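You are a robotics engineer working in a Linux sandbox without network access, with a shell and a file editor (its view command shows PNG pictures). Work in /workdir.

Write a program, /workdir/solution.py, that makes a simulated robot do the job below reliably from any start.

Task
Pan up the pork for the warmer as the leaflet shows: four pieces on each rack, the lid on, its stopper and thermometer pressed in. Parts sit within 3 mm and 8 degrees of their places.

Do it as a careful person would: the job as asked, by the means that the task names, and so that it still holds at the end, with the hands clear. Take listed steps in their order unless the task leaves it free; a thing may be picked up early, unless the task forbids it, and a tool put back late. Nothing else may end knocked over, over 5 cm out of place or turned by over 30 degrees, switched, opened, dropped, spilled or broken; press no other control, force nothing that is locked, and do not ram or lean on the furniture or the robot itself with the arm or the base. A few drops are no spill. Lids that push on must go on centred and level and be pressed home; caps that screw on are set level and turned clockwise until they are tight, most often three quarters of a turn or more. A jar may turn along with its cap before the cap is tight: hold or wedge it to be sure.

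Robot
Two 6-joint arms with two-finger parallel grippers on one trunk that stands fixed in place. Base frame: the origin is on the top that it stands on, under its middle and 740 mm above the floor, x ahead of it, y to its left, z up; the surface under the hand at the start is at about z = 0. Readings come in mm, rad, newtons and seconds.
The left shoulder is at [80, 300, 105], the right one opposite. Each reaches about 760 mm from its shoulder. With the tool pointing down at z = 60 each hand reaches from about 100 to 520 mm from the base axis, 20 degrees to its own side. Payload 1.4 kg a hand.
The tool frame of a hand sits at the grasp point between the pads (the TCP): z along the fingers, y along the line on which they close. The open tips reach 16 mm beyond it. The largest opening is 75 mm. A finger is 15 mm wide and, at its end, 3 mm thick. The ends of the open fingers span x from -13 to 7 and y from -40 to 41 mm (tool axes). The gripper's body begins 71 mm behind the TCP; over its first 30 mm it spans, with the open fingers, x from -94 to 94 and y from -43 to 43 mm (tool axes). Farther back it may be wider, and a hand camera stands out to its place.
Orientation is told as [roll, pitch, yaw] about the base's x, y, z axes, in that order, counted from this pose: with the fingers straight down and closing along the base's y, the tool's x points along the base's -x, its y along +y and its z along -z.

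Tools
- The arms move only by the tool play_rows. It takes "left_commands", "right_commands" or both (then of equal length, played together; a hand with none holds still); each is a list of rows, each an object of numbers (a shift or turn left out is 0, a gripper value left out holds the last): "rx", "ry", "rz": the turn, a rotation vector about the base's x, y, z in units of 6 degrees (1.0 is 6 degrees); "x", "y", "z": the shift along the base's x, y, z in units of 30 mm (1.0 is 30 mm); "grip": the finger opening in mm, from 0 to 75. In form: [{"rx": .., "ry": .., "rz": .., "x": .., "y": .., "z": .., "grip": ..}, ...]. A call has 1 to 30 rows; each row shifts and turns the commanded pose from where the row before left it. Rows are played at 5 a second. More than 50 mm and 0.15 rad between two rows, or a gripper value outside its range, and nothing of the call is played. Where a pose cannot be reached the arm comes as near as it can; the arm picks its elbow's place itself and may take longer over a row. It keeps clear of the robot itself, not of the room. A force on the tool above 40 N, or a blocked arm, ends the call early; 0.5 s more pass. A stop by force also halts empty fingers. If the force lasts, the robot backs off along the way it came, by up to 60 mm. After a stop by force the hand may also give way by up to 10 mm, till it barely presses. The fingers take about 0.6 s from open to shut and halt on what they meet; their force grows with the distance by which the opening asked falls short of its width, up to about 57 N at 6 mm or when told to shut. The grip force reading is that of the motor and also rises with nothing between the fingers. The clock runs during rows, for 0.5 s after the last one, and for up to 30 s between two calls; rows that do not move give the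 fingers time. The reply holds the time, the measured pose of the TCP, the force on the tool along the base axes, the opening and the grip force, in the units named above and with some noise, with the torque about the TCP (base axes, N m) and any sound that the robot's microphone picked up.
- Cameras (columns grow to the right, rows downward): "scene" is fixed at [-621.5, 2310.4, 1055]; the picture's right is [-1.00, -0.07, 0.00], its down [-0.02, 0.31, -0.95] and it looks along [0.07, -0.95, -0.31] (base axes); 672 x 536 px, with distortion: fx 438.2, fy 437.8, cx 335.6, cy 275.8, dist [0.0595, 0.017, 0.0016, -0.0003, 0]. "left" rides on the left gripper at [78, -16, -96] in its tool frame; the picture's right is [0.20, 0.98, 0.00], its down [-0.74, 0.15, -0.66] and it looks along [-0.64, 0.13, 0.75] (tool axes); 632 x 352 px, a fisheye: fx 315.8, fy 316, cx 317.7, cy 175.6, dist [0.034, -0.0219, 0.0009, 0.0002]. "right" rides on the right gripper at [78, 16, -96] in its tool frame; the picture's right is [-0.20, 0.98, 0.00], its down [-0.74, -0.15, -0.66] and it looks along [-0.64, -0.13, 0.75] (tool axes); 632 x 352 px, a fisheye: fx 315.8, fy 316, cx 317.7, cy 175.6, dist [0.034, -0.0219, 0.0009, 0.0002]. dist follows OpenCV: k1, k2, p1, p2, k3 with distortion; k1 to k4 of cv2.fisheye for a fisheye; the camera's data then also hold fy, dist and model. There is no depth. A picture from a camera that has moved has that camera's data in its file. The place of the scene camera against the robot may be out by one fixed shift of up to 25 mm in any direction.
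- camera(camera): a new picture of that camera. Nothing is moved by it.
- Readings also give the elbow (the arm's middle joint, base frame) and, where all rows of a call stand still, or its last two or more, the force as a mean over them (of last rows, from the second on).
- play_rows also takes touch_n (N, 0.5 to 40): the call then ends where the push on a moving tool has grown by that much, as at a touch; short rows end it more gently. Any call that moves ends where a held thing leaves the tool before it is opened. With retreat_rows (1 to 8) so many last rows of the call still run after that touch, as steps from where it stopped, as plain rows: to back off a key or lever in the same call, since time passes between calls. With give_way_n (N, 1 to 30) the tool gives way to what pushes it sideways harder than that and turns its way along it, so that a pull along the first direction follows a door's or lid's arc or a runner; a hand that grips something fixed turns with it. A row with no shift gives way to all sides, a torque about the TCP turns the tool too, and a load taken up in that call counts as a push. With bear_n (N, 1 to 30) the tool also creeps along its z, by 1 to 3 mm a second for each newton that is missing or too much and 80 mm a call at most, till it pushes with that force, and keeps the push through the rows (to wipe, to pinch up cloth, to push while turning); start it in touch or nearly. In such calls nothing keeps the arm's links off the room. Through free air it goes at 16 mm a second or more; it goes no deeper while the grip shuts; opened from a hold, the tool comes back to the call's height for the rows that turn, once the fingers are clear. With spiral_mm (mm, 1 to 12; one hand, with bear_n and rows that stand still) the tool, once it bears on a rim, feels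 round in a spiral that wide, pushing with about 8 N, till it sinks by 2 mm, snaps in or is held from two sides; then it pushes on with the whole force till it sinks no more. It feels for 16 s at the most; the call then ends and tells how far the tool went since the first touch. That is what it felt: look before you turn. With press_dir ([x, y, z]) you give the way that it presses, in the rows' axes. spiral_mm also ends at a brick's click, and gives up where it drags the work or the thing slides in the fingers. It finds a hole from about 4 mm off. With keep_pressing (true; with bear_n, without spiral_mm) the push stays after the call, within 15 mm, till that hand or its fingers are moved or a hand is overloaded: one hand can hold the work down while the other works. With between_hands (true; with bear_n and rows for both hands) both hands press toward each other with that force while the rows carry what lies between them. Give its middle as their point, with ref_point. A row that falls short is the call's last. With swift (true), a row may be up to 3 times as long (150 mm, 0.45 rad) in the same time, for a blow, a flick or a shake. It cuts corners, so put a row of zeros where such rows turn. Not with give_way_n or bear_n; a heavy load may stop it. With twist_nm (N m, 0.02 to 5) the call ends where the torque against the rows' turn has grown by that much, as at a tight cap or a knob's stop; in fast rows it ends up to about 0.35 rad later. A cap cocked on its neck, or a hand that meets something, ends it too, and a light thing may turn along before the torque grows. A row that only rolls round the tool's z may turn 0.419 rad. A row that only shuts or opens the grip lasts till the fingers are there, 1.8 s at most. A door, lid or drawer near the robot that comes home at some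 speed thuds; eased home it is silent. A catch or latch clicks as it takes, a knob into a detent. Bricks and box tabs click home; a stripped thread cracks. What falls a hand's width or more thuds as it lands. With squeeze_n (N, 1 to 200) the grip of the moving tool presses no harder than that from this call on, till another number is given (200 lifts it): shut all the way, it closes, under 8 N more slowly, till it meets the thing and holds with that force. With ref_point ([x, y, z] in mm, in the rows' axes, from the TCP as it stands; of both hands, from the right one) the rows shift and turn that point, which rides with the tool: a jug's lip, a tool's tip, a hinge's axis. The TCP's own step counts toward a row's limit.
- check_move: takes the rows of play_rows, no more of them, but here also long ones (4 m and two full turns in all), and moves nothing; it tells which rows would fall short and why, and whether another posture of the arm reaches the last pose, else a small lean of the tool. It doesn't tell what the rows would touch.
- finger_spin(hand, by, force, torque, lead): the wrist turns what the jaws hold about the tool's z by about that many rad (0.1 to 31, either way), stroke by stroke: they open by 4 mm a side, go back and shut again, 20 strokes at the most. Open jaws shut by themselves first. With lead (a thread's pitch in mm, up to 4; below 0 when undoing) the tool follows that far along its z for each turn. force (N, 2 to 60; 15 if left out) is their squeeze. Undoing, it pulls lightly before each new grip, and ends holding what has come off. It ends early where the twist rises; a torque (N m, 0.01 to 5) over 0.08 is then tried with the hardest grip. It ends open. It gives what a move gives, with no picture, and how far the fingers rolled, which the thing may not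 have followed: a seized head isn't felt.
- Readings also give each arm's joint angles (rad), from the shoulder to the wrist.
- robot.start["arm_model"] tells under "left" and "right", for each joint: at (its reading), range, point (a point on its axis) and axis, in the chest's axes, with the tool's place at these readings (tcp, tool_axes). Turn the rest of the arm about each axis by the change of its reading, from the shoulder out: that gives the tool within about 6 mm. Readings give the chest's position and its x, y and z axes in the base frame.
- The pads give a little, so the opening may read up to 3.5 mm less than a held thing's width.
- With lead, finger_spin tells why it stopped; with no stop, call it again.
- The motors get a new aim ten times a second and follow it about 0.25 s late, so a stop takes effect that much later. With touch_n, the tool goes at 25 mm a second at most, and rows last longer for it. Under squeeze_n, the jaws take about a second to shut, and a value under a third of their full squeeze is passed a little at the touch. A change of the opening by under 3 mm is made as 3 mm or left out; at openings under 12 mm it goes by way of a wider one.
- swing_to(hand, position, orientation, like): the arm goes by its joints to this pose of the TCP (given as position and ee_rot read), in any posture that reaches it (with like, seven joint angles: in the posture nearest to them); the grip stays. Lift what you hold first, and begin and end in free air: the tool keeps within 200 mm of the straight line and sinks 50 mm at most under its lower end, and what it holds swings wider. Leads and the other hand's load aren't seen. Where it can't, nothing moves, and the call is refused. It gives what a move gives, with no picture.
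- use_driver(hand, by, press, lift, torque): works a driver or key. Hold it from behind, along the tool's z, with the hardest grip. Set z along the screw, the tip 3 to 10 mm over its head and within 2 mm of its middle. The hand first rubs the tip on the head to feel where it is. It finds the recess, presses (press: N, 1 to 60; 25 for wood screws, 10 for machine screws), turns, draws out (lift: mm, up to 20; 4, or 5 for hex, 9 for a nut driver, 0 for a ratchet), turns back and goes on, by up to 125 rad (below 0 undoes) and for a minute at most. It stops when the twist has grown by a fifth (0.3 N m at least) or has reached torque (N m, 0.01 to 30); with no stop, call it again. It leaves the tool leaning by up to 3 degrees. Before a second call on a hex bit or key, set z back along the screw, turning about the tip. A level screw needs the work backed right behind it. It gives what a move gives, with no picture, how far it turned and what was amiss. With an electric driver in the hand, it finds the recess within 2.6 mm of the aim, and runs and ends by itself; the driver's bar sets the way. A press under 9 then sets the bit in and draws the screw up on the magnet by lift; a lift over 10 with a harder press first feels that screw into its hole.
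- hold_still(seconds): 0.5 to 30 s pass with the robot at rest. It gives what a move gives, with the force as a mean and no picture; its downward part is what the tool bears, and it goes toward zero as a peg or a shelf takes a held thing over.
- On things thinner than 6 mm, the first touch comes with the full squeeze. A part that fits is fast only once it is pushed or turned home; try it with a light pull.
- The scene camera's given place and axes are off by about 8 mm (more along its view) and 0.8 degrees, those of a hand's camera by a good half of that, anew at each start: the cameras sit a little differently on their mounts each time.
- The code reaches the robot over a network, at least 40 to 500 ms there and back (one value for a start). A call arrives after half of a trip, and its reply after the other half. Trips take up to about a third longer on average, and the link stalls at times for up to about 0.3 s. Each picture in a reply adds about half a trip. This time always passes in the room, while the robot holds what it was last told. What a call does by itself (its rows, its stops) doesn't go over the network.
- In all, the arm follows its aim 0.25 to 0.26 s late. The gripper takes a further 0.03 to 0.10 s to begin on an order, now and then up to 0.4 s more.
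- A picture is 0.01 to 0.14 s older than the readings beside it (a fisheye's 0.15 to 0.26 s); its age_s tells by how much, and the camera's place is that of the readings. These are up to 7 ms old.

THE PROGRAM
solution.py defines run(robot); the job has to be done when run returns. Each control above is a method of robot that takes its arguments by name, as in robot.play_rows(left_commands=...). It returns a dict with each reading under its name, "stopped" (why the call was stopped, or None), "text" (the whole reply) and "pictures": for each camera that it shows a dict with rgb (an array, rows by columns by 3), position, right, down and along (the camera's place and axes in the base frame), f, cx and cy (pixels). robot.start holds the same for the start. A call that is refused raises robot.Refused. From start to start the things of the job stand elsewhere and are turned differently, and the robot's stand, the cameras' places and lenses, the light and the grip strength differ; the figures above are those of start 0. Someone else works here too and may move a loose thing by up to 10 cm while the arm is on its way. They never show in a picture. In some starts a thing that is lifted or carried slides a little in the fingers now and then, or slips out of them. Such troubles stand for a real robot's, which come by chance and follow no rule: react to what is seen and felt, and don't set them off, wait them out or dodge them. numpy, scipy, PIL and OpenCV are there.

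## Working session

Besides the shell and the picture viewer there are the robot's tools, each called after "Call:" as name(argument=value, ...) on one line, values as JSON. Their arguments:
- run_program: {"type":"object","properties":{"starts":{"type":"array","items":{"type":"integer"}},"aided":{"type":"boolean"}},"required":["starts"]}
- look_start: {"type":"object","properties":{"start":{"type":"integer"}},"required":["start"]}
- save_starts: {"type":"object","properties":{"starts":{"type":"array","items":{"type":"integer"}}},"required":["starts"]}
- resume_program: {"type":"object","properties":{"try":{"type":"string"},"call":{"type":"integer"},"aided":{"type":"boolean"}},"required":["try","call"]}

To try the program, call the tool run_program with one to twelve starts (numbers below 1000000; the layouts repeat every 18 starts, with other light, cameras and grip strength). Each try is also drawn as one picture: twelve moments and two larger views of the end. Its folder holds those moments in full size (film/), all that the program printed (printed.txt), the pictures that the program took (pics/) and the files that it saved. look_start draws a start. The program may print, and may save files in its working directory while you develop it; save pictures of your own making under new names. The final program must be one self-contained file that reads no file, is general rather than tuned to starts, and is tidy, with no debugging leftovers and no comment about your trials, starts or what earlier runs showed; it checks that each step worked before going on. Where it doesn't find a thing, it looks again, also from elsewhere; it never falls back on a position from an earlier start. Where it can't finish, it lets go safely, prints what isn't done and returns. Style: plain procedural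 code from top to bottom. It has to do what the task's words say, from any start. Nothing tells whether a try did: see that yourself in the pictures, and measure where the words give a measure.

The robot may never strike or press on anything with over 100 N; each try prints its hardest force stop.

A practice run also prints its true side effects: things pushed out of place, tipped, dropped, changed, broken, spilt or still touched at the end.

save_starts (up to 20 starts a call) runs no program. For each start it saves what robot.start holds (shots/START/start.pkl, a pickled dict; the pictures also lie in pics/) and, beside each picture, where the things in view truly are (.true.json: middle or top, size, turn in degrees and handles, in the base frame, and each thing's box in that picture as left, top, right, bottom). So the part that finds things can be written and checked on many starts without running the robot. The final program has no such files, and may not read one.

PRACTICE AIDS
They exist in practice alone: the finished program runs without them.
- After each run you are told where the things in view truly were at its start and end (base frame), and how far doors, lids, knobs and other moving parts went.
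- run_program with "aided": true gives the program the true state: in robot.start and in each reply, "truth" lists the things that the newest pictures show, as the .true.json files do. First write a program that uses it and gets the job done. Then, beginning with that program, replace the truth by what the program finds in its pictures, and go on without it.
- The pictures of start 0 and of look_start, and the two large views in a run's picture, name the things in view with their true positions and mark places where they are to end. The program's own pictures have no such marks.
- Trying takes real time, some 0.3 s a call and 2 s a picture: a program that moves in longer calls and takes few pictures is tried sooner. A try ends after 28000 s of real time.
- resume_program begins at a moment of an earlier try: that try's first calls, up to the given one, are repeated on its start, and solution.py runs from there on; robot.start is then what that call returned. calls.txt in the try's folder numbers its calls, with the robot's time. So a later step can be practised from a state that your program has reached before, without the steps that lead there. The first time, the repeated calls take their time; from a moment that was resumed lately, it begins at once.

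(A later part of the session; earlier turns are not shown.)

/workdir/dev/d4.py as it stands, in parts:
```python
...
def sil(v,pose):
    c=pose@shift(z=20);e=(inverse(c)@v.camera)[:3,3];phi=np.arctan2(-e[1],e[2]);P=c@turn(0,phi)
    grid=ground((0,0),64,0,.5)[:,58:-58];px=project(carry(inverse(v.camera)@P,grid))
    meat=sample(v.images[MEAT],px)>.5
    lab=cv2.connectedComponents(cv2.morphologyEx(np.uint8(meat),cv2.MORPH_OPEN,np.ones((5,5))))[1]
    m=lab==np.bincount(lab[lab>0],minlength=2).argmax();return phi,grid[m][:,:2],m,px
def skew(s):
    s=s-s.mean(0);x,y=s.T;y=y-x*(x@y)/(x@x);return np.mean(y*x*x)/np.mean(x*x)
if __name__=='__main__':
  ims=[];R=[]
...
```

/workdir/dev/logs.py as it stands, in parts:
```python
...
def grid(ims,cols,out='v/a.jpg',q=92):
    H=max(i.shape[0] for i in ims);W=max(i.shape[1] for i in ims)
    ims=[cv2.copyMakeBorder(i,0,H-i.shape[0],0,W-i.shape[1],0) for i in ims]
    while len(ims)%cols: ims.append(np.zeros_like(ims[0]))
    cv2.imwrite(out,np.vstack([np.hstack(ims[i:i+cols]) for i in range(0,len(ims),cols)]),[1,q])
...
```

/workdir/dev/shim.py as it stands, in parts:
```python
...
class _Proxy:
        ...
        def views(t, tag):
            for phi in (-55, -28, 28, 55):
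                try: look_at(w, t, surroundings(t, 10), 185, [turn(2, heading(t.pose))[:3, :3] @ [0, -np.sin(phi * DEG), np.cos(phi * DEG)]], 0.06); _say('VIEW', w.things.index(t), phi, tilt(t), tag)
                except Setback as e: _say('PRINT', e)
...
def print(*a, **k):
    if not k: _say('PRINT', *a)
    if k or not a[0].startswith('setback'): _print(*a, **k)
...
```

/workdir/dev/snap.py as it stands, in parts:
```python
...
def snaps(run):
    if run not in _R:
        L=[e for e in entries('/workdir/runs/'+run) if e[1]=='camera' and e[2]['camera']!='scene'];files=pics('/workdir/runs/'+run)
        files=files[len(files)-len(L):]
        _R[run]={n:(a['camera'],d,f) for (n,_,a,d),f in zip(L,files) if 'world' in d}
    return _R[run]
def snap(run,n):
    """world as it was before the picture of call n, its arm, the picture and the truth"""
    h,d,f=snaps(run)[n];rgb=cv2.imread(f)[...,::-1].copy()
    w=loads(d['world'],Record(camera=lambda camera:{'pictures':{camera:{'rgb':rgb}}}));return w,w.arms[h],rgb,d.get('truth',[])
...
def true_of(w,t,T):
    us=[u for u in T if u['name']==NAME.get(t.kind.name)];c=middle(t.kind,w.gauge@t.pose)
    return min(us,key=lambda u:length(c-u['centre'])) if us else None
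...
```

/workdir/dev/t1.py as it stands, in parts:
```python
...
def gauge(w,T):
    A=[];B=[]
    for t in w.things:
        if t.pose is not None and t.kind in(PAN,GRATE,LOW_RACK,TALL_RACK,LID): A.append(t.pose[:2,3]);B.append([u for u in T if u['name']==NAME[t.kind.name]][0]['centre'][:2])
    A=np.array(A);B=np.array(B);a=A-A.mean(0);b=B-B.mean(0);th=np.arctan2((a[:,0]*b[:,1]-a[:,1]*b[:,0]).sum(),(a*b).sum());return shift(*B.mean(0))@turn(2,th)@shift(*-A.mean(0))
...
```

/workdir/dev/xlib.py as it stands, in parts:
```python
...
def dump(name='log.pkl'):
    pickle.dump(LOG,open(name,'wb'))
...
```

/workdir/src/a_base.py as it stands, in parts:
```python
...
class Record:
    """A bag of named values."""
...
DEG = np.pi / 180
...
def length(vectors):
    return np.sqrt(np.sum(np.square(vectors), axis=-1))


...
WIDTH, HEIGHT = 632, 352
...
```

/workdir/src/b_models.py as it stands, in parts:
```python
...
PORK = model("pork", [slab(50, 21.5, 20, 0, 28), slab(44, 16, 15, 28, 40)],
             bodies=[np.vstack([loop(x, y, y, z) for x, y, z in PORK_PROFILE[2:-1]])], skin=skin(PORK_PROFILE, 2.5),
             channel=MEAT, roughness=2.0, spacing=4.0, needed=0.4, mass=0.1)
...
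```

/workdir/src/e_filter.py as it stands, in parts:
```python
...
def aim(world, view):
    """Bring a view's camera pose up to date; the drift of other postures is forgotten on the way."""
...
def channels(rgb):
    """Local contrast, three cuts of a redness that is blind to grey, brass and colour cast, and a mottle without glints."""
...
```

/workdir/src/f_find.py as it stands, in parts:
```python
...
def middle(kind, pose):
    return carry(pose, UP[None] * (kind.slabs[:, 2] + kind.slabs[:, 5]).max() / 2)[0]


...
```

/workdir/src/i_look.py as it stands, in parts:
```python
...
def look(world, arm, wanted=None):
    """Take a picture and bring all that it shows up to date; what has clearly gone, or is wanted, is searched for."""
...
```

Call:
run_program(starts=[19,24,25,27,30,34,20,21,23,26,28,32], aided=true)

```text
start 19: the program ran to its end; ended at 801 s after 414 calls; force stops 0; side effects: pork grate is still touched; picture: runs/015_start19/film.png
truly, at the start (base frame, mm): small roaster pan middle [317.0, 250.0, 30.0], turned -90.0 degrees; low pan rack middle [176.0, 571.0, 21.0], turned 155.0 degrees; tall pan rack middle [437.0, 587.0, 47.0], turned -88.0 degrees; pork piece middle [274.0, -62.0, 38.0], turned -4.0 degrees; pork piece middle [401.0, -198.0, 38.0], turned -146.0 degrees; pork piece middle [231.0, -313.0, 22.0], turned -23.0 degrees; pork piece middle [385.0, 43.0, 38.0], turned -17.0 degrees; pork piece middle [634.0, 5.0, 20.0], turned -145.0 degrees; pork piece middle [397.0, -99.0, 38.0], turned 9.0 degrees; pork piece middle [359.0, -311.0, 20.0], turned -96.0 degrees; domed pan lid middle [596.0, 309.0, 57.0], turned -179.0 degrees; vent stopper middle [507.0, -172.0, 15.0], turned -7.0 degrees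; pan thermometer middle [572.0, 112.0, 19.0], turned 47.0 degrees; cooling grate middle [342.0, -100.0, 9.0], turned -90.0 degrees; leaflet middle [631.0, 645.0, 133.0], turned -91.0 degrees
truly, at the end (base frame, mm): small roaster pan middle [317.0, 250.0, 30.0], turned -90.0 degrees; low pan rack middle [176.0, 571.0, 21.0], turned 155.0 degrees; tall pan rack middle [437.0, 587.0, 47.0], turned -88.0 degrees; pork piece middle [174.0, 54.0, 20.0], turned -128.0 degrees; pork piece middle [304.0, -41.0, 38.0], turned -70.0 degrees; pork piece middle [401.0, -198.0, 38.0], turned -146.0 degrees; pork piece middle [264.0, -140.0, 40.0], turned 124.0 degrees; pork piece middle [386.0, 46.0, 38.0], turned -23.0 degrees; pork piece middle [327.0, 20.0, 38.0], turned 145.0 degrees; pork piece middle [397.0, -99.0, 38.0], turned 9.0 degrees; pork piece middle [475.0, 111.0, 22.0], turned -13.0 degrees; domed pan lid middle [596.0, 309.0, 57.0], turned -179.0 degrees; vent stopper middle [507.0, -172.0, 15.0], turned -7.0 degrees; pan thermometer middle [572.0, 112.0, 19.0], turned 47.0 degrees; cooling grate middle [342.0, -100.0, 9.0], turned -90.0 degrees
dev cap

start 24: the program ran to its end; ended at 803 s after 439 calls; force stops 0; side effects: none; picture: runs/015_start24/film.png
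truly, at the start (base frame, mm): small roaster pan middle [285.0, 257.0, 30.0], turned -78.0 degrees; low pan rack middle [230.0, 601.0, 21.0], turned 87.0 degrees; tall pan rack middle [427.0, 618.0, 47.0], turned -85.0 degrees; pork piece middle [167.0, 22.0, 27.0], turned 28.0 degrees; pork piece middle [286.0, -150.0, 38.0], turned -106.0 degrees; pork piece middle [574.0, -187.0, 20.0], turned -111.0 degrees; pork piece middle [219.0, -304.0, 22.0], turned -19.0 degrees; pork piece middle [410.0, 14.0, 38.0], turned -3.0 degrees; pork piece middle [410.0, -62.0, 38.0], turned 4.0 degrees; pork piece middle [445.0, -293.0, 20.0], turned 11.0 degrees; pork piece middle [427.0, -190.0, 38.0], turned 133.0 degrees; domed pan lid middle [567.0, 234.0, 57.0], turned -88.0 degrees; vent stopper middle [605.0, -57.0, 15.0], turned 28.0 degrees; pan thermometer middle [613.0, 30.0, 19.0], turned -106.0 degrees; cooling grate middle [342.0, -100.0, 9.0], turned -90.0 degrees; leaflet middle [648.0, 646.0, 133.0], turned -92.0 degrees
truly, at the end (base frame, mm): small roaster pan middle [285.0, 257.0, 30.0], turned -78.0 degrees; low pan rack middle [230.0, 601.0, 21.0], turned 87.0 degrees; tall pan rack middle [427.0, 618.0, 47.0], turned -85.0 degrees; pork piece middle [167.0, 22.0, 27.0], turned 28.0 degrees; pork piece middle [280.0, -89.0, 38.0], turned 162.0 degrees; pork piece middle [163.0, 135.0, 25.0], turned 3.0 degrees; pork piece middle [273.0, 7.0, 40.0], turned 172.0 degrees; pork piece middle [410.0, 14.0, 38.0], turned -3.0 degrees; pork piece middle [410.0, -62.0, 38.0], turned 4.0 degrees; pork piece middle [156.0, 186.0, 20.0], turned -8.0 degrees; pork piece middle [427.0, -190.0, 38.0], turned 133.0 degrees; domed pan lid middle [567.0, 234.0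, 57.0], turned -88.0 degrees; vent stopper middle [605.0, -57.0, 15.0], turned 28.0 degrees; pan thermometer middle [613.0, 30.0, 19.0], turned -106.0 degrees; cooling grate middle [342.0, -100.0, 9.0], turned -90.0 degrees
dev cap

start 25: the program ran to its end; ended at 801 s after 427 calls; force stops 0; side effects: pork piece is still touched; picture: runs/015_start25/film.png
truly, at the start (base frame, mm): small roaster pan middle [328.0, 248.0, 30.0], turned -90.0 degrees; low pan rack middle [150.0, 534.0, 21.0], turned -24.0 degrees; tall pan rack middle [462.0, 580.0, 47.0], turned 85.0 degrees; pork piece middle [174.0, 61.0, 20.0], turned -106.0 degrees; pork piece middle [233.0, -293.0, 20.0], turned 174.0 degrees; pork piece middle [573.0, -158.0, 20.0], turned -176.0 degrees; pork piece middle [274.0, -214.0, 38.0], turned -2.0 degrees; pork piece middle [525.0, 64.0, 22.0], turned 1.0 degrees; pork piece middle [410.0, -62.0, 38.0], turned 4.0 degrees; pork piece middle [237.0, -109.0, 38.0], turned -138.0 degrees; pork piece middle [459.0, -186.0, 38.0], turned 51.0 degrees; domed pan lid middle [613.0, 174.0, 57.0], turned 1.0 degrees; vent stopper middle [588.0, -56.0, 15.0], turned -167.0 degrees; pan thermometer middle [327.0, -293.0, 19.0], turned -173.0 degrees; cooling grate middle [342.0, -100.0, 9.0], turned -90.0 degrees; leaflet middle [661.0, 640.0, 133.0], turned -90.0 degrees
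truly, at the end (base frame, mm): small roaster pan middle [328.0, 248.0, 30.0], turned -90.0 degrees; low pan rack middle [150.0, 534.0, 21.0], turned -24.0 degrees; tall pan rack middle [462.0, 580.0, 47.0], turned 85.0 degrees; pork piece middle [341.0, 9.0, 38.0], turned -67.0 degrees; pork piece middle [173.0, 140.0, 20.0], turned 162.0 degrees; pork piece middle [298.0, -10.0, 42.0], turned -67.0 degrees; pork piece middle [274.0, -214.0, 38.0], turned -2.0 degrees; pork piece middle [525.0, 64.0, 22.0], turned 1.0 degrees; pork piece middle [411.0, -59.0, 38.0], turned 0.0 degrees; pork piece middle [237.0, -109.0, 38.0], turned -138.0 degrees; pork piece middle [140.0, -7.0, 36.0], turned 46.0 degrees; domed pan lid middle [613.0, 174.0, 57.0], turned 1.0 degrees; vent stopper middle [588.0, -56.0, 15.0], turned -167.0 degrees; cooling grate middle [342.0, -100.0, 9.0], turned -90.0 degrees
dev cap

start 27: the program ran to its end; ended at 805 s after 460 calls; force stops 0; side effects: pork piece is still touched; picture: runs/015_start27/film.png
truly, at the start (base frame, mm): small roaster pan middle [199.0, 43.0, 30.0], turned 88.0 degrees; low pan rack middle [189.0, 378.0, 21.0], turned -91.0 degrees; tall pan rack middle [466.0, 420.0, 47.0], turned -84.0 degrees; pork piece middle [256.0, -197.0, 38.0], turned -10.0 degrees; pork piece middle [227.0, -321.0, 38.0], turned -10.0 degrees; pork piece middle [555.0, -407.0, 20.0], turned 35.0 degrees; pork piece middle [191.0, -505.0, 22.0], turned 171.0 degrees; pork piece middle [368.0, -72.0, 20.0], turned 66.0 degrees; pork piece middle [370.0, -302.0, 38.0], turned -9.0 degrees; pork piece middle [353.0, -376.0, 38.0], turned -13.0 degrees; pork piece middle [335.0, -450.0, 38.0], turned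 -10.0 degrees; domed pan lid middle [614.0, 27.0, 57.0], turned -178.0 degrees; vent stopper middle [418.0, 113.0, 15.0], turned 156.0 degrees; pan thermometer middle [555.0, -314.0, 19.0], turned 123.0 degrees; cooling grate middle [295.0, -324.0, 9.0], turned -103.0 degrees; leaflet middle [668.0, 446.0, 133.0], turned -90.0 degrees
truly, at the end (base frame, mm): small roaster pan middle [199.0, 43.0, 30.0], turned 88.0 degrees; low pan rack middle [189.0, 378.0, 21.0], turned -91.0 degrees; tall pan rack middle [467.0, 419.0, 47.0], turned -84.0 degrees; pork piece middle [256.0, -197.0, 38.0], turned -10.0 degrees; pork piece middle [227.0, -321.0, 38.0], turned -10.0 degrees; pork piece middle [381.0, 183.0, 20.0], turned 34.0 degrees; pork piece middle [404.0, 88.0, 20.0], turned 142.0 degrees; pork piece middle [380.0, -30.0, 22.0], turned 122.0 degrees; pork piece middle [370.0, -302.0, 38.0], turned -9.0 degrees; pork piece middle [359.0, -115.0, 71.0], turned -46.0 degrees; pork piece middle [376.0, 290.0, 20.0], turned -115.0 degrees; domed pan lid middle [614.0, 27.0, 57.0], turned -178.0 degrees; vent stopper middle [446.0, 152.0, 12.0], turned 142.0 degrees; pan thermometer middle [555.0, -314.0, 19.0], turned 123.0 degrees; cooling grate middle [295.0, -324.0, 9.0], turned -103.0 degrees
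dev cap

start 30: the program ran to its end; ended at 801 s after 409 calls; force stops 0; side effects: none; picture: runs/015_start30/film.png
truly, at the start (base frame, mm): small roaster pan middle [270.0, 257.0, 30.0], turned 80.0 degrees; low pan rack middle [140.0, 576.0, 21.0], turned 26.0 degrees; tall pan rack middle [437.0, 585.0, 47.0], turned -90.0 degrees; pork piece middle [196.0, 32.0, 33.0], turned 2.0 degrees; pork piece middle [176.0, -62.0, 27.0], turned -56.0 degrees; pork piece middle [154.0, -178.0, 22.0], turned -103.0 degrees; pork piece middle [521.0, -269.0, 22.0], turned 66.0 degrees; pork piece middle [410.0, 14.0, 38.0], turned -3.0 degrees; pork piece middle [410.0, -62.0, 38.0], turned 4.0 degrees; pork piece middle [360.0, -166.0, 38.0], turned 175.0 degrees; pork piece middle [345.0, -310.0, 20.0], turned 82.0 degrees; domed pan lid middle [567.0, 236.0, 57.0], turned -98.0 degrees; vent stopper middle [576.0, 15.0, 15.0], turned -24.0 degrees; pan thermometer middle [614.0, -78.0, 19.0], turned 57.0 degrees; cooling grate middle [342.0, -100.0, 9.0], turned -90.0 degrees; leaflet middle [645.0, 640.0, 133.0], turned -95.0 degrees
truly, at the end (base frame, mm): small roaster pan middle [269.0, 257.0, 30.0], turned 81.0 degrees; low pan rack middle [140.0, 576.0, 21.0], turned 26.0 degrees; tall pan rack middle [437.0, 585.0, 47.0], turned -90.0 degrees; pork piece middle [389.0, 79.0, 20.0], turned 171.0 degrees; pork piece middle [176.0, -62.0, 27.0], turned -56.0 degrees; pork piece middle [294.0, -17.0, 42.0], turned -50.0 degrees; pork piece middle [284.0, -147.0, 40.0], turned 91.0 degrees; pork piece middle [410.0, 14.0, 38.0], turned -3.0 degrees; pork piece middle [410.0, -62.0, 38.0], turned 4.0 degrees; pork piece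 middle [361.0, -166.0, 38.0], turned 175.0 degrees; pork piece middle [99.0, 88.0, 22.0], turned 146.0 degrees; domed pan lid middle [636.0, 245.0, 57.0], turned -99.0 degrees; vent stopper middle [576.0, 15.0, 15.0], turned -24.0 degrees; pan thermometer middle [614.0, -78.0, 19.0], turned 57.0 degrees; cooling grate middle [342.0, -100.0, 9.0], turned -90.0 degrees
dev cap

start 34: the program ran to its end; ended at 804 s after 356 calls; force stops 0; side effects: pork piece is still touched; picture: runs/015_start34/film.png
truly, at the start (base frame, mm): small roaster pan middle [287.0, 252.0, 30.0], turned -89.0 degrees; low pan rack middle [186.0, 634.0, 21.0], turned 88.0 degrees; tall pan rack middle [430.0, 612.0, 47.0], turned -86.0 degrees; pork piece middle [120.0, -76.0, 20.0], turned -68.0 degrees; pork piece middle [216.0, -90.0, 38.0], turned -121.0 degrees; pork piece middle [487.0, -204.0, 20.0], turned 135.0 degrees; pork piece middle [219.0, -190.0, 38.0], turned 12.0 degrees; pork piece middle [352.0, 15.0, 38.0], turned 2.0 degrees; pork piece middle [359.0, -61.0, 38.0], turned 9.0 degrees; pork piece middle [395.0, -235.0, 38.0], turned -96.0 degrees; pork piece middle [260.0, -304.0, 22.0], turned 14.0 degrees; domed pan lid middle [594.0, 246.0, 57.0], turned 155.0 degrees; vent stopper middle [634.0, -79.0, 15.0], turned 127.0 degrees; pan thermometer middle [618.0, 14.0, 19.0], turned 59.0 degrees; cooling grate middle [295.0, -105.0, 9.0], turned -85.0 degrees; leaflet middle [640.0, 629.0, 133.0], turned -88.0 degrees
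truly, at the end (base frame, mm): small roaster pan middle [287.0, 252.0, 30.0], turned -89.0 degrees; low pan rack middle [186.0, 634.0, 21.0], turned 88.0 degrees; tall pan rack middle [430.0, 612.0, 47.0], turned -86.0 degrees; pork piece middle [300.0, -165.0, 38.0], turned -51.0 degrees; pork piece middle [216.0, -90.0, 38.0], turned -121.0 degrees; pork piece middle [161.0, 60.0, 24.0], turned -173.0 degrees; pork piece middle [219.0, -190.0, 38.0], turned 12.0 degrees; pork piece middle [302.0, -4.0, 90.0], turned -133.0 degrees; pork piece middle [359.0, -61.0, 38.0], turned 9.0 degrees; pork piece middle [394.0, -235.0, 38.0], turned -96.0 degrees; pork piece middle [468.0, 110.0, 22.0], turned 142.0 degrees; domed pan lid middle [594.0, 246.0, 57.0], turned 155.0 degrees; pan thermometer middle [618.0, 14.0, 19.0], turned 59.0 degrees; cooling grate middle [295.0, -105.0, 9.0], turned -85.0 degrees
dev cap

start 20: the program ran to its end; ended at 808 s after 365 calls; force stops 0; side effects: none; picture: runs/015_start20/film.png
truly, at the start (base frame, mm): small roaster pan middle [231.0, 231.0, 30.0], turned -89.0 degrees; low pan rack middle [161.0, 592.0, 21.0], turned 101.0 degrees; tall pan rack middle [356.0, 559.0, 47.0], turned -86.0 degrees; pork piece middle [226.0, 16.0, 38.0], turned 3.0 degrees; pork piece middle [121.0, -15.0, 20.0], turned -97.0 degrees; pork piece middle [364.0, -295.0, 20.0], turned -31.0 degrees; pork piece middle [193.0, -193.0, 38.0], turned -33.0 degrees; pork piece middle [362.0, 15.0, 38.0], turned -3.0 degrees; pork piece middle [573.0, -45.0, 20.0], turned 138.0 degrees; pork piece middle [361.0, -137.0, 38.0], turned 0.0 degrees; pork piece middle [361.0, -213.0, 38.0], turned 3.0 degrees; domed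 pan lid middle [542.0, 223.0, 57.0], turned -17.0 degrees; vent stopper middle [516.0, 34.0, 15.0], turned 171.0 degrees; pan thermometer middle [569.0, -146.0, 19.0], turned 153.0 degrees; cooling grate middle [293.0, -98.0, 9.0], turned -90.0 degrees; leaflet middle [587.0, 615.0, 133.0], turned -87.0 degrees
truly, at the end (base frame, mm): small roaster pan middle [231.0, 231.0, 30.0], turned -89.0 degrees; low pan rack middle [161.0, 592.0, 21.0], turned 101.0 degrees; tall pan rack middle [356.0, 559.0, 47.0], turned -86.0 degrees; pork piece middle [226.0, 16.0, 38.0], turned 3.0 degrees; pork piece middle [258.0, -50.0, 38.0], turned 177.0 degrees; pork piece middle [362.0, 15.0, 38.0], turned -3.0 degrees; pork piece middle [409.0, 100.0, 20.0], turned -9.0 degrees; pork piece middle [361.0, -137.0, 38.0], turned 0.0 degrees; pork piece middle [361.0, -213.0, 38.0], turned 3.0 degrees; domed pan lid middle [542.0, 224.0, 57.0], turned -17.0 degrees; vent stopper middle [516.0, 34.0, 15.0], turned 171.0 degrees; pan thermometer middle [569.0, -146.0, 19.0], turned 153.0 degrees
dev cap

start 21: the program ran to its end; ended at 800 s after 432 calls; force stops 0; side effects: pork piece is still touched; picture: runs/015_start21/film.png
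truly, at the start (base frame, mm): small roaster pan middle [335.0, 254.0, 30.0], turned -91.0 degrees; low pan rack middle [180.0, 555.0, 21.0], turned -176.0 degrees; tall pan rack middle [432.0, 616.0, 47.0], turned -91.0 degrees; pork piece middle [304.0, -1.0, 38.0], turned -45.0 degrees; pork piece middle [255.0, -124.0, 38.0], turned 53.0 degrees; pork piece middle [268.0, -290.0, 20.0], turned 174.0 degrees; pork piece middle [274.0, -214.0, 38.0], turned -2.0 degrees; pork piece middle [409.0, -304.0, 20.0], turned -9.0 degrees; pork piece middle [184.0, 94.0, 20.0], turned 93.0 degrees; pork piece middle [410.0, -138.0, 38.0], turned 0.0 degrees; pork piece middle [534.0, -223.0, 20.0], turned 132.0 degrees; domed pan lid middle [549.0, 248.0, 57.0], turned -86.0 degrees; vent stopper middle [411.0, 36.0, 33.0], turned -29.0 degrees; pan thermometer middle [719.0, -25.0, 19.0], turned -122.0 degrees; cooling grate middle [342.0, -100.0, 9.0], turned -90.0 degrees; leaflet middle [663.0, 645.0, 133.0], turned -91.0 degrees
truly, at the end (base frame, mm): small roaster pan middle [335.0, 254.0, 30.0], turned -91.0 degrees; low pan rack middle [180.0, 555.0, 21.0], turned -176.0 degrees; tall pan rack middle [432.0, 616.0, 47.0], turned -91.0 degrees; pork piece middle [304.0, -1.0, 38.0], turned -45.0 degrees; pork piece middle [255.0, -124.0, 38.0], turned 53.0 degrees; pork piece middle [435.0, -34.0, 38.0], turned 147.0 degrees; pork piece middle [274.0, -214.0, 38.0], turned -2.0 degrees; pork piece middle [141.0, 35.0, 36.0], turned -127.0 degrees; pork piece middle [130.0, 112.0, 22.0], turned 49.0 degrees; pork piece middle [410.0, -138.0, 38.0], turned 0.0 degrees; pork piece middle [152.0, -74.0, 20.0], turned -77.0 degrees; domed pan lid middle [549.0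, 248.0, 57.0], turned -86.0 degrees; vent stopper middle [415.0, 65.0, 14.0], turned 5.0 degrees; pan thermometer middle [719.0, -25.0, 19.0], turned -122.0 degrees; cooling grate middle [342.0, -100.0, 9.0], turned -90.0 degrees
dev cap

start 23: the program ran to its end; ended at 801 s after 410 calls; force stops 0; side effects: pork piece is still touched; picture: runs/015_start23/film.png
truly, at the start (base frame, mm): small roaster pan middle [317.0, 250.0, 30.0], turned -90.0 degrees; low pan rack middle [105.0, 583.0, 21.0], turned -137.0 degrees; tall pan rack middle [425.0, 565.0, 47.0], turned -88.0 degrees; pork piece middle [181.0, 221.0, 20.0], turned -94.0 degrees; pork piece middle [179.0, -59.0, 30.0], turned 9.0 degrees; pork piece middle [185.0, -155.0, 29.0], turned -132.0 degrees; pork piece middle [250.0, -289.0, 20.0], turned 176.0 degrees; pork piece middle [394.0, 19.0, 38.0], turned -113.0 degrees; pork piece middle [448.0, -157.0, 38.0], turned 103.0 degrees; pork piece middle [275.0, 37.0, 38.0], turned 175.0 degrees; pork piece middle [538.0, -198.0, 20.0], turned -87.0 degrees; domed pan lid middle [542.0, 253.0, 57.0], turned -90.0 degrees; vent stopper middle [379.0, -218.0, 33.0], turned 10.0 degrees; pan thermometer middle [544.0, 45.0, 19.0], turned -158.0 degrees; cooling grate middle [342.0, -100.0, 9.0], turned -90.0 degrees; leaflet middle [660.0, 642.0, 133.0], turned -88.0 degrees
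truly, at the end (base frame, mm): small roaster pan middle [317.0, 250.0, 30.0], turned -90.0 degrees; low pan rack middle [105.0, 583.0, 21.0], turned -137.0 degrees; tall pan rack middle [425.0, 565.0, 47.0], turned -88.0 degrees; pork piece middle [271.0, -94.0, 38.0], turned -82.0 degrees; pork piece middle [179.0, -59.0, 30.0], turned 9.0 degrees; pork piece middle [138.0, 140.0, 24.0], turned 156.0 degrees; pork piece middle [174.0, 192.0, 20.0], turned -18.0 degrees; pork piece middle [394.0, 19.0, 38.0], turned -113.0 degrees; pork piece middle [448.0, -157.0, 38.0], turned 103.0 degrees; pork piece middle [131.0, 51.0, 36.0], turned 24.0 degrees; pork piece middle [334.0, -33.0, 38.0], turned 128.0 degrees; domed pan lid middle [542.0, 253.0, 57.0], turned -90.0 degrees; vent stopper middle [379.0, -218.0, 33.0], turned 10.0 degrees; cooling grate middle [342.0, -100.0, 9.0], turned -90.0 degrees
dev cap

start 26: the program ran to its end; ended at 805 s after 394 calls; force stops 0; side effects: none; picture: runs/015_start26/film.png
truly, at the start (base frame, mm): small roaster pan middle [294.0, 256.0, 30.0], turned -90.0 degrees; low pan rack middle [164.0, 559.0, 21.0], turned 23.0 degrees; tall pan rack middle [429.0, 578.0, 47.0], turned -92.0 degrees; pork piece middle [274.0, 14.0, 38.0], turned 3.0 degrees; pork piece middle [169.0, -97.0, 20.0], turned -67.0 degrees; pork piece middle [274.0, -138.0, 38.0], turned 2.0 degrees; pork piece middle [262.0, -281.0, 20.0], turned 178.0 degrees; pork piece middle [610.0, 9.0, 20.0], turned 72.0 degrees; pork piece middle [444.0, -63.0, 38.0], turned 58.0 degrees; pork piece middle [436.0, -309.0, 20.0], turned 93.0 degrees; pork piece middle [420.0, -164.0, 38.0], turned -177.0 degrees; domed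 pan lid middle [587.0, 206.0, 57.0], turned -9.0 degrees; vent stopper middle [597.0, -90.0, 15.0], turned 36.0 degrees; pan thermometer middle [573.0, -183.0, 19.0], turned -170.0 degrees; cooling grate middle [342.0, -100.0, 9.0], turned -90.0 degrees; leaflet middle [642.0, 607.0, 133.0], turned -95.0 degrees
truly, at the end (base frame, mm): small roaster pan middle [294.0, 256.0, 30.0], turned -90.0 degrees; low pan rack middle [164.0, 559.0, 21.0], turned 23.0 degrees; tall pan rack middle [429.0, 578.0, 47.0], turned -92.0 degrees; pork piece middle [274.0, 14.0, 38.0], turned 3.0 degrees; pork piece middle [316.0, -56.0, 40.0], turned -10.0 degrees; pork piece middle [274.0, -138.0, 38.0], turned 2.0 degrees; pork piece middle [137.0, 22.0, 22.0], turned 108.0 degrees; pork piece middle [610.0, 9.0, 20.0], turned 72.0 degrees; pork piece middle [444.0, -63.0, 38.0], turned 58.0 degrees; pork piece middle [101.0, -100.0, 22.0], turned -132.0 degrees; pork piece middle [420.0, -164.0, 38.0], turned -177.0 degrees; domed pan lid middle [587.0, 206.0, 57.0], turned -9.0 degrees; vent stopper middle [597.0, -90.0, 15.0], turned 36.0 degrees; pan thermometer middle [573.0, -183.0, 19.0], turned -170.0 degrees; cooling grate middle [342.0, -100.0, 9.0], turned -90.0 degrees
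dev cap

start 28: the program ran to its end; ended at 803 s after 383 calls; force stops 0; side effects: pork piece is still touched; pork pan is still touched; picture: runs/015_start28/film.png
truly, at the start (base frame, mm): small roaster pan middle [243.0, 173.0, 30.0], turned 93.0 degrees; low pan rack middle [118.0, 561.0, 21.0], turned -135.0 degrees; tall pan rack middle [437.0, 485.0, 47.0], turned -90.0 degrees; pork piece middle [268.0, 0.0, 22.0], turned -179.0 degrees; pork piece middle [531.0, -279.0, 20.0], turned 155.0 degrees; pork piece middle [303.0, -409.0, 20.0], turned -45.0 degrees; pork piece middle [164.0, -228.0, 24.0], turned 56.0 degrees; pork piece middle [410.0, -86.0, 38.0], turned -3.0 degrees; pork piece middle [410.0, -162.0, 38.0], turned 4.0 degrees; pork piece middle [387.0, -274.0, 38.0], turned -91.0 degrees; pork piece middle [429.0, -393.0, 20.0], turned 43.0 degrees; domed pan lid middle [560.0, 108.0, 57.0], turned 15.0 degrees; vent stopper middle [630.0, -116.0, 15.0], turned -165.0 degrees; pan thermometer middle [616.0, -177.0, 19.0], turned 132.0 degrees; cooling grate middle [342.0, -200.0, 9.0], turned -90.0 degrees; leaflet middle [636.0, 493.0, 133.0], turned -93.0 degrees
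truly, at the end (base frame, mm): small roaster pan middle [243.0, 173.0, 30.0], turned 93.0 degrees; low pan rack middle [118.0, 561.0, 21.0], turned -135.0 degrees; tall pan rack middle [437.0, 485.0, 47.0], turned -90.0 degrees; pork piece middle [268.0, 0.0, 22.0], turned -179.0 degrees; pork piece middle [332.0, -147.0, 38.0], turned 94.0 degrees; pork piece middle [174.0, -36.0, 20.0], turned 102.0 degrees; pork piece middle [164.0, -228.0, 24.0], turned 57.0 degrees; pork piece middle [429.0, 282.0, 49.0], turned 163.0 degrees; pork piece middle [410.0, -162.0, 38.0], turned 4.0 degrees; pork piece middle [387.0, -274.0, 38.0], turned -91.0 degrees; pork piece middle [280.0, -154.0, 38.0], turned -67.0 degrees; domed pan lid middle [560.0, 108.0, 57.0], turned 15.0 degrees; vent stopper middle [630.0, -116.0, 15.0], turned -165.0 degrees; pan thermometer middle [616.0, -177.0, 19.0], turned 132.0 degrees; leaflet middle [636.0, 493.0, 133.0], turned -93.0 degrees
dev cap

start 32: the program ran to its end; ended at 801 s after 374 calls; force stops 0; side effects: none; picture: runs/015_start32/film.png
truly, at the start (base frame, mm): small roaster pan middle [267.0, 200.0, 30.0], turned -90.0 degrees; low pan rack middle [124.0, 498.0, 21.0], turned 14.0 degrees; tall pan rack middle [382.0, 530.0, 47.0], turned -86.0 degrees; pork piece middle [117.0, -33.0, 31.0], turned 145.0 degrees; pork piece middle [503.0, -244.0, 20.0], turned -119.0 degrees; pork piece middle [278.0, -361.0, 20.0], turned -66.0 degrees; pork piece middle [168.0, -166.0, 38.0], turned 153.0 degrees; pork piece middle [295.0, -17.0, 38.0], turned 156.0 degrees; pork piece middle [339.0, -104.0, 38.0], turned 5.0 degrees; pork piece middle [308.0, -179.0, 38.0], turned -161.0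 degrees; pork piece middle [383.0, -303.0, 35.0], turned -109.0 degrees; domed pan lid middle [473.0, 188.0, 57.0], turned -91.0 degrees; vent stopper middle [580.0, -30.0, 15.0], turned -108.0 degrees; pan thermometer middle [487.0, -18.0, 26.0], turned -178.0 degrees; cooling grate middle [272.0, -143.0, 9.0], turned -89.0 degrees; leaflet middle [589.0, 580.0, 133.0], turned -92.0 degrees
truly, at the end (base frame, mm): small roaster pan middle [267.0, 200.0, 30.0], turned -90.0 degrees; low pan rack middle [124.0, 498.0, 21.0], turned 14.0 degrees; tall pan rack middle [382.0, 530.0, 47.0], turned -86.0 degrees; pork piece middle [118.0, 66.0, 22.0], turned -31.0 degrees; pork piece middle [232.0, -106.0, 40.0], turned -102.0 degrees; pork piece middle [563.0, -289.0, 20.0], turned -86.0 degrees; pork piece middle [342.0, -104.0, 38.0], turned 5.0 degrees; pork piece middle [308.0, -179.0, 38.0], turned -161.0 degrees; pork piece middle [383.0, -303.0, 35.0], turned -109.0 degrees; domed pan lid middle [473.0, 188.0, 57.0], turned -91.0 degrees; cooling grate middle [272.0, -143.0, 9.0], turned -89.0 degrees
dev cap
```

```bash
cd /workdir; for f in runs/015_*/dev.txt; do echo -n "${f:9:7}: "; grep -h "TIP" $f | awk '{if($4=="none")printf "none "; else printf "%s:%s%+d>%s ",$4,$5,$6,$8}'; echo; done; cat runs/015_*/dev.txt | grep -E "PRINT|Trace|Error" | cut -d' ' -f4- | cut -c1-110 | sed 's/[0-9]\+/N/g' | sort | uniq -c | sort -rn; grep -h SURVEY runs/015_*/dev.txt
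```

```text
start19: 14:124-65>54 14:41+45>92 14:92-35>63 7:0-65>0 none 12:0-65>63 12:0-45>0 12:0+65>0 10:0+55>0 10:0-65>66 10:88+45>124 11:0-65>0 
start20: 11:0+65>0 11:0+65>66 11:0-65>0 14:0+65>0 14:0-65>65 14:65+35>0 9:0-65>0 9:0-65>65 9:88+55>0 
start21: 11:0+55>54 11:0-65>0 11:0+65>0 8:0-65>88 8:88+45>124 8:124+35>158 12:0-65>88 12:88+45>41 12:41-35>88 10:0-55>0 
start23: 8:0-65>0 8:0-65>0 none 14:0+45>46 14:0+65>65 14:88+65>156 12:0-65>0 none 11:18+65>88 11:88+35>88 11:88-65>41 
start24: 11:124+65>172 11:172-45>135 11:135-55>61 7:0-65>65 7:88+55>33 7:0-65>0 9:0+45>41 9:41-55>0 9:0+65>49 8:0-65>0 
start25: none 11:0-65>63 11:0+65>65 11:0+65>0 9:0-65>64 9:64+45>0 9:0+65>64 10:0-65>0 10:0-65>0 10:0+65>0 8:0-65>0 8:0+65>0 
start26: none 7:0+65>88 7:88-35>88 7:88+35>124 13:0+65>64 13:88+65>180 13:64+35>124 9:0+45>45 9:0-65>0 9:0+65>65 
start27: 12:124-65>0 12:0+65>0 12:0+65>0 8:0+65>0 8:0+55>55 8:0+65>64 9:0-65>41 9:41+55>0 9:0-65>0 11:0-65>0 11:0+65>0 11:0+65>0 
start28: none 11:0-65>0 11:0+65>0 11:0+65>0 13:0-65>66 13:31-65>88 13:88+35>0 9:0+65>65 9:0+55>55 9:0-65>0 
start30: 14:124+65>180 14:180+65>116 14:116+55>41 10:124+45>62 none 9:0-65>63 9:88-35>116 9:116+35>117 11:20+65>0 11:0+55>0 
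start32: 13:0+65>0 13:0-65>0 13:0+65>88 10:0+65>0 10:0+45>0 10:0-65>0 11:0-65>64 none 8:19+65>88 8:88+55>88 8:88-35>71 
start34: 13:88+45>0 13:0+65>88 13:88+35>87 8:0+65>0 8:0+65>0 8:0-65>0 7:0+55>55 7:0-65>0 7:0-65>41 
     11 setback: the pork can't be set down as it is held
      3 setback: the right arm fell short of its goal
      3 setback: the left arm was stopped: stopped in row N (left hand): the held thing left the tool; the commanded p
      2 setback: the right arm was stopped: stopped in row N (right hand): the held thing left the tool; the commanded
      2 setback: the fingers did not get round the pork
      2 setback: the fingers closed to N mm on the pork
      1 setback: the pork is not seen between the fingers
[42 75s] SURVEY cpu 46 []
[42 87s] SURVEY cpu 47 []
[42 74s] SURVEY cpu 47 []
[42 73s] SURVEY cpu 45 []
[42 74s] SURVEY cpu 46 []
[42 73s] SURVEY cpu 45 []
[42 78s] SURVEY cpu 46 []
[42 72s] SURVEY cpu 47 []
[42 85s] SURVEY cpu 46 []
[42 77s] SURVEY cpu 47 []
[42 82s] SURVEY cpu 46 []
[42 85s] SURVEY cpu 47 []
```

```bash
cd /workdir; cat > dev/d7.py <<'E'
from snap import *
import glob,re
np.set_printoptions(legacy='1.25',precision=1,suppress=True,linewidth=200)
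D=[]
for p in sorted(glob.glob('/workdir/runs/015_*')):
    run=os.path.basename(p);S=snaps(run);out='';tip=None;last={}
    for l in open(p+'/dev.txt'):
        a=l.split()
        if len(a)<4: continue
        if a[2]=='PLAN' and a[3]=='tip': plan=a[-1];bad=''
        if a[2]=='PRINT': bad='!'
        if a[2]=='TIP' and a[3]!='none': tip=(int(a[3]),int(a[5]),plan,bad)
        if a[2]=='VIEW':
            n=max(k for k in S if k<=int(a[0][1:]));i=int(a[3]);w,arm,rgb,T=snap(run,n);u=true_of(w,w.things[i],T) if w.things[i].pose is not None else None
            tl=u['tilt'] if u and length(middle(PORK,w.gauge@w.things[i].pose)-u['centre'])<40 else None
            D.append((run,n,i,int(a[4]),tl,int(a[6])))
            if a[4]=='0':
                if tip and tip[0]==i: out+=f' {last.get(i)}{tip[1]:+d}({tip[2]}){tip[3]}>{tl}'
                else: out+=' |'
                last[i]=tl;tip=None
    print(run[4:],out)
pickle.dump(D,open('dev/views.pkl','wb'));print(len(D))
E
OMP_NUM_THREADS=1 python3 dev/d7.py
```

```text
start19  | 124-65(26)>41 41+45(-30)>88 88-35(20)>88 | 0-65(-35)>0 | 0-65(-19)>0 0-45(0)>0 0+65(-25)>0 | 0+55(10)>0 0-65(25)>88 88+45(-40)!>124 | 0-65(-20)>0
start20  | 0+65(-25)>0 0+65(20)>0 0-65(-25)>0 | 0+65(-20)>0 0-65(35)>88 88+35(-20)>0 | 0-65(-20)>0 0-65(-25)>88 88+55(30)>0 |
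start21  | 0+55(-14)>0 0-65(-25)>0 0+65(35)>0 | 0-65(34)!>88 88+45(-5)>124 124+35(10)>180 | 0-65(-25)>88 88+45(40)>41 41-35(-10)>88 | 0-55(35)>0
start23  | 0-65(20)>0 0-65(-20)>0 | 0+45(-1)>0 0+65(-20)>88 88+65(-45)>180 | 0-65(25)>0 | 18+65(24)>88 88+35(-35)!>88 88-65(25)>41 |
start24  | 124+65(-24)>180 180-45(45)>124 124-55(-40)>88 | 0-65(-20)>88 88+55(40)>0 0-65(-25)>0 | 0+45(5)!>41 41-55(-15)>0 0+65(35)>51 |
start25  | | 0-65(18)>0 0+65(-20)>0 0+65(20)>0 | 0-65(-24)>88 88+45(35)>0 0+65(-25)>28 | 0-65(20)>0 0-65(20)>0 0+65(20)>0 | 0-65(-20)>0 0+65(35)>0
start26  | | 0+65(-24)>88 88-35(-40)!>88 88+35(-5)>124 | 0+65(40)>88 88+65(-20)>180 180+35(10)>124 | 0+45(-5)>0 0-65(-25)>0 0+65(-35)>88
start27  | 124-65(-26)>0 0+65(25)>0 0+65(20)>0 | 0+65(20)>0 0+55(-10)>0 0+65(-25)>88 | 0-65(-25)>41 41+55(15)>0 0-65(-40)!>0 | 0-65(20)>0 0+65(20)>0 0+65(20)>0 |
start28  | | 0-65(24)>0 0+65(-20)>0 0+65(-30)>0 | 0-65(20)>31 31-65(-25)>88 88+35(-35)>0 | 0+65(20)>0 0+55(10)>0 0-65(-35)>0 |
start30  | 124+65(-29)>180 180+65(20)>124 124+55(-20)>41 | 124+45(5)>88 | 0-65(-35)>88 88-35(20)>124 124+35(-25)>88 | 20+65(29)>0
start32  | 0+65(19)>0 0-65(-25)!>0 0+65(-20)>88 | 0+65(-20)>0 0+45(-0)>0 0-65(-25)>0 | 0-65(20)>0 | 18+65(-30)>88 88+55(35)!>88 88-35(-35)>88 |
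start34  | 88+45(29)>0 0+65(-25)>88 88+35(-30)!>88 | 0+65(21)!>0 0+65(21)>0 0-65(20)>0 | 0+55(10)>0 0-65(25)>0 0-65(-30)>41 |
577
```

```bash
cd /workdir; cat > dev/d8.py <<'E'
from snap import *
from d4 import sil,skew
np.set_printoptions(legacy='1.25',precision=1,suppress=True,linewidth=200)
D=pickle.load(open('dev/views.pkl','rb'));G=[]
for d in D:
    if d[3]==0: G.append([])
    G[-1].append(d)
out=[]
for g in G:
    if len(g)<4 or g[0][4] is None: continue
    row=[]
    for run,n,i,phi,tl,k in sorted(g,key=lambda d:d[3]):
        w,arm,rgb,T=snap(run,n);t=w.things[i];v=look(w,arm);aim(w,v)
        row.append(dict(rgb=rgb,camera=v.camera,pose=t.pose,free=v.free,n=n))
    out.append(dict(run=g[0][0],i=g[0][2],tilt=g[0][4],k=g[0][5],views=row))
import zlib
for o in out:
    for v in o['views']: v['rgb']=snaps(o['run'])[v['n']][2];v['free']=np.packbits(v['free'])
pickle.dump(out,open('dev/sets.pkl','wb'));print(len(out),sorted(o['tilt'] for o in out))
E
OMP_NUM_THREADS=1 python3 dev/d8.py; cat > dev/sets.py <<'E'
from snap import *
np.set_printoptions(legacy='1.25',precision=2,suppress=True,linewidth=200)
SETS=pickle.load(open('/workdir/dev/sets.pkl','rb'))
def load(o):
    V=[]
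    for v in o['views']:
        rgb=cv2.imread(v['rgb'])[...,::-1].copy();V.append(Record(rgb=rgb,camera=v['camera'],pose=v['pose'],images=channels(rgb),free=np.unpackbits(v['free']).reshape(HEIGHT,WIDTH)>0))
    return V
if __name__=='__main__':
    from d4 import sil,skew
    import sys
    ims=[]
    for o in [o for o in SETS if o['tilt'] in eval(sys.argv[1]) and len(o['views'])==5][:int(sys.argv[2])]:
        for v in load(o):
            phi,s,mk,px=sil(v,v.pose);im=cv2.remap(v.rgb[...,::-1].copy(),np.float32(px),None,2);im=(255*(im/255)**.7).astype(np.uint8)[10:-10,8:-8].copy()
            cv2.putText(im,f"{phi/DEG:.0f} {skew(s):.1f}",(3,232),0,.5,(0,255,255),2);cv2.putText(im,f"{o['run'][9:]}:{o['i']} {o['tilt']}",(3,12),0,.5,(0,255,255),1);ims.append(im)
    grid(ims,15)
E
OMP_NUM_THREADS=1 python3 dev/sets.py "(88,124,41)" 18
```

```text
102 [0, 0, 0, 0, 0, 0, 0, 0, 0, 0, 0, 0, 0, 0, 0, 0, 0, 0, 0, 0, 0, 0, 0, 0, 0, 0, 0, 0, 0, 0, 0, 0, 0, 0, 0, 0, 0, 0, 0, 0, 0, 0, 18, 18, 20, 41, 41, 41, 41, 41, 41, 41, 51, 88, 88, 88, 88, 88, 88, 88, 88, 88, 88, 88, 88, 88, 88, 88, 88, 88, 88, 88, 88, 88, 88, 88, 88, 88, 88, 88, 88, 88, 88, 88, 124, 124, 124, 124, 124, 124, 124, 124, 124, 124, 124, 124, 124, 180, 180, 180, 180, 180]
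```

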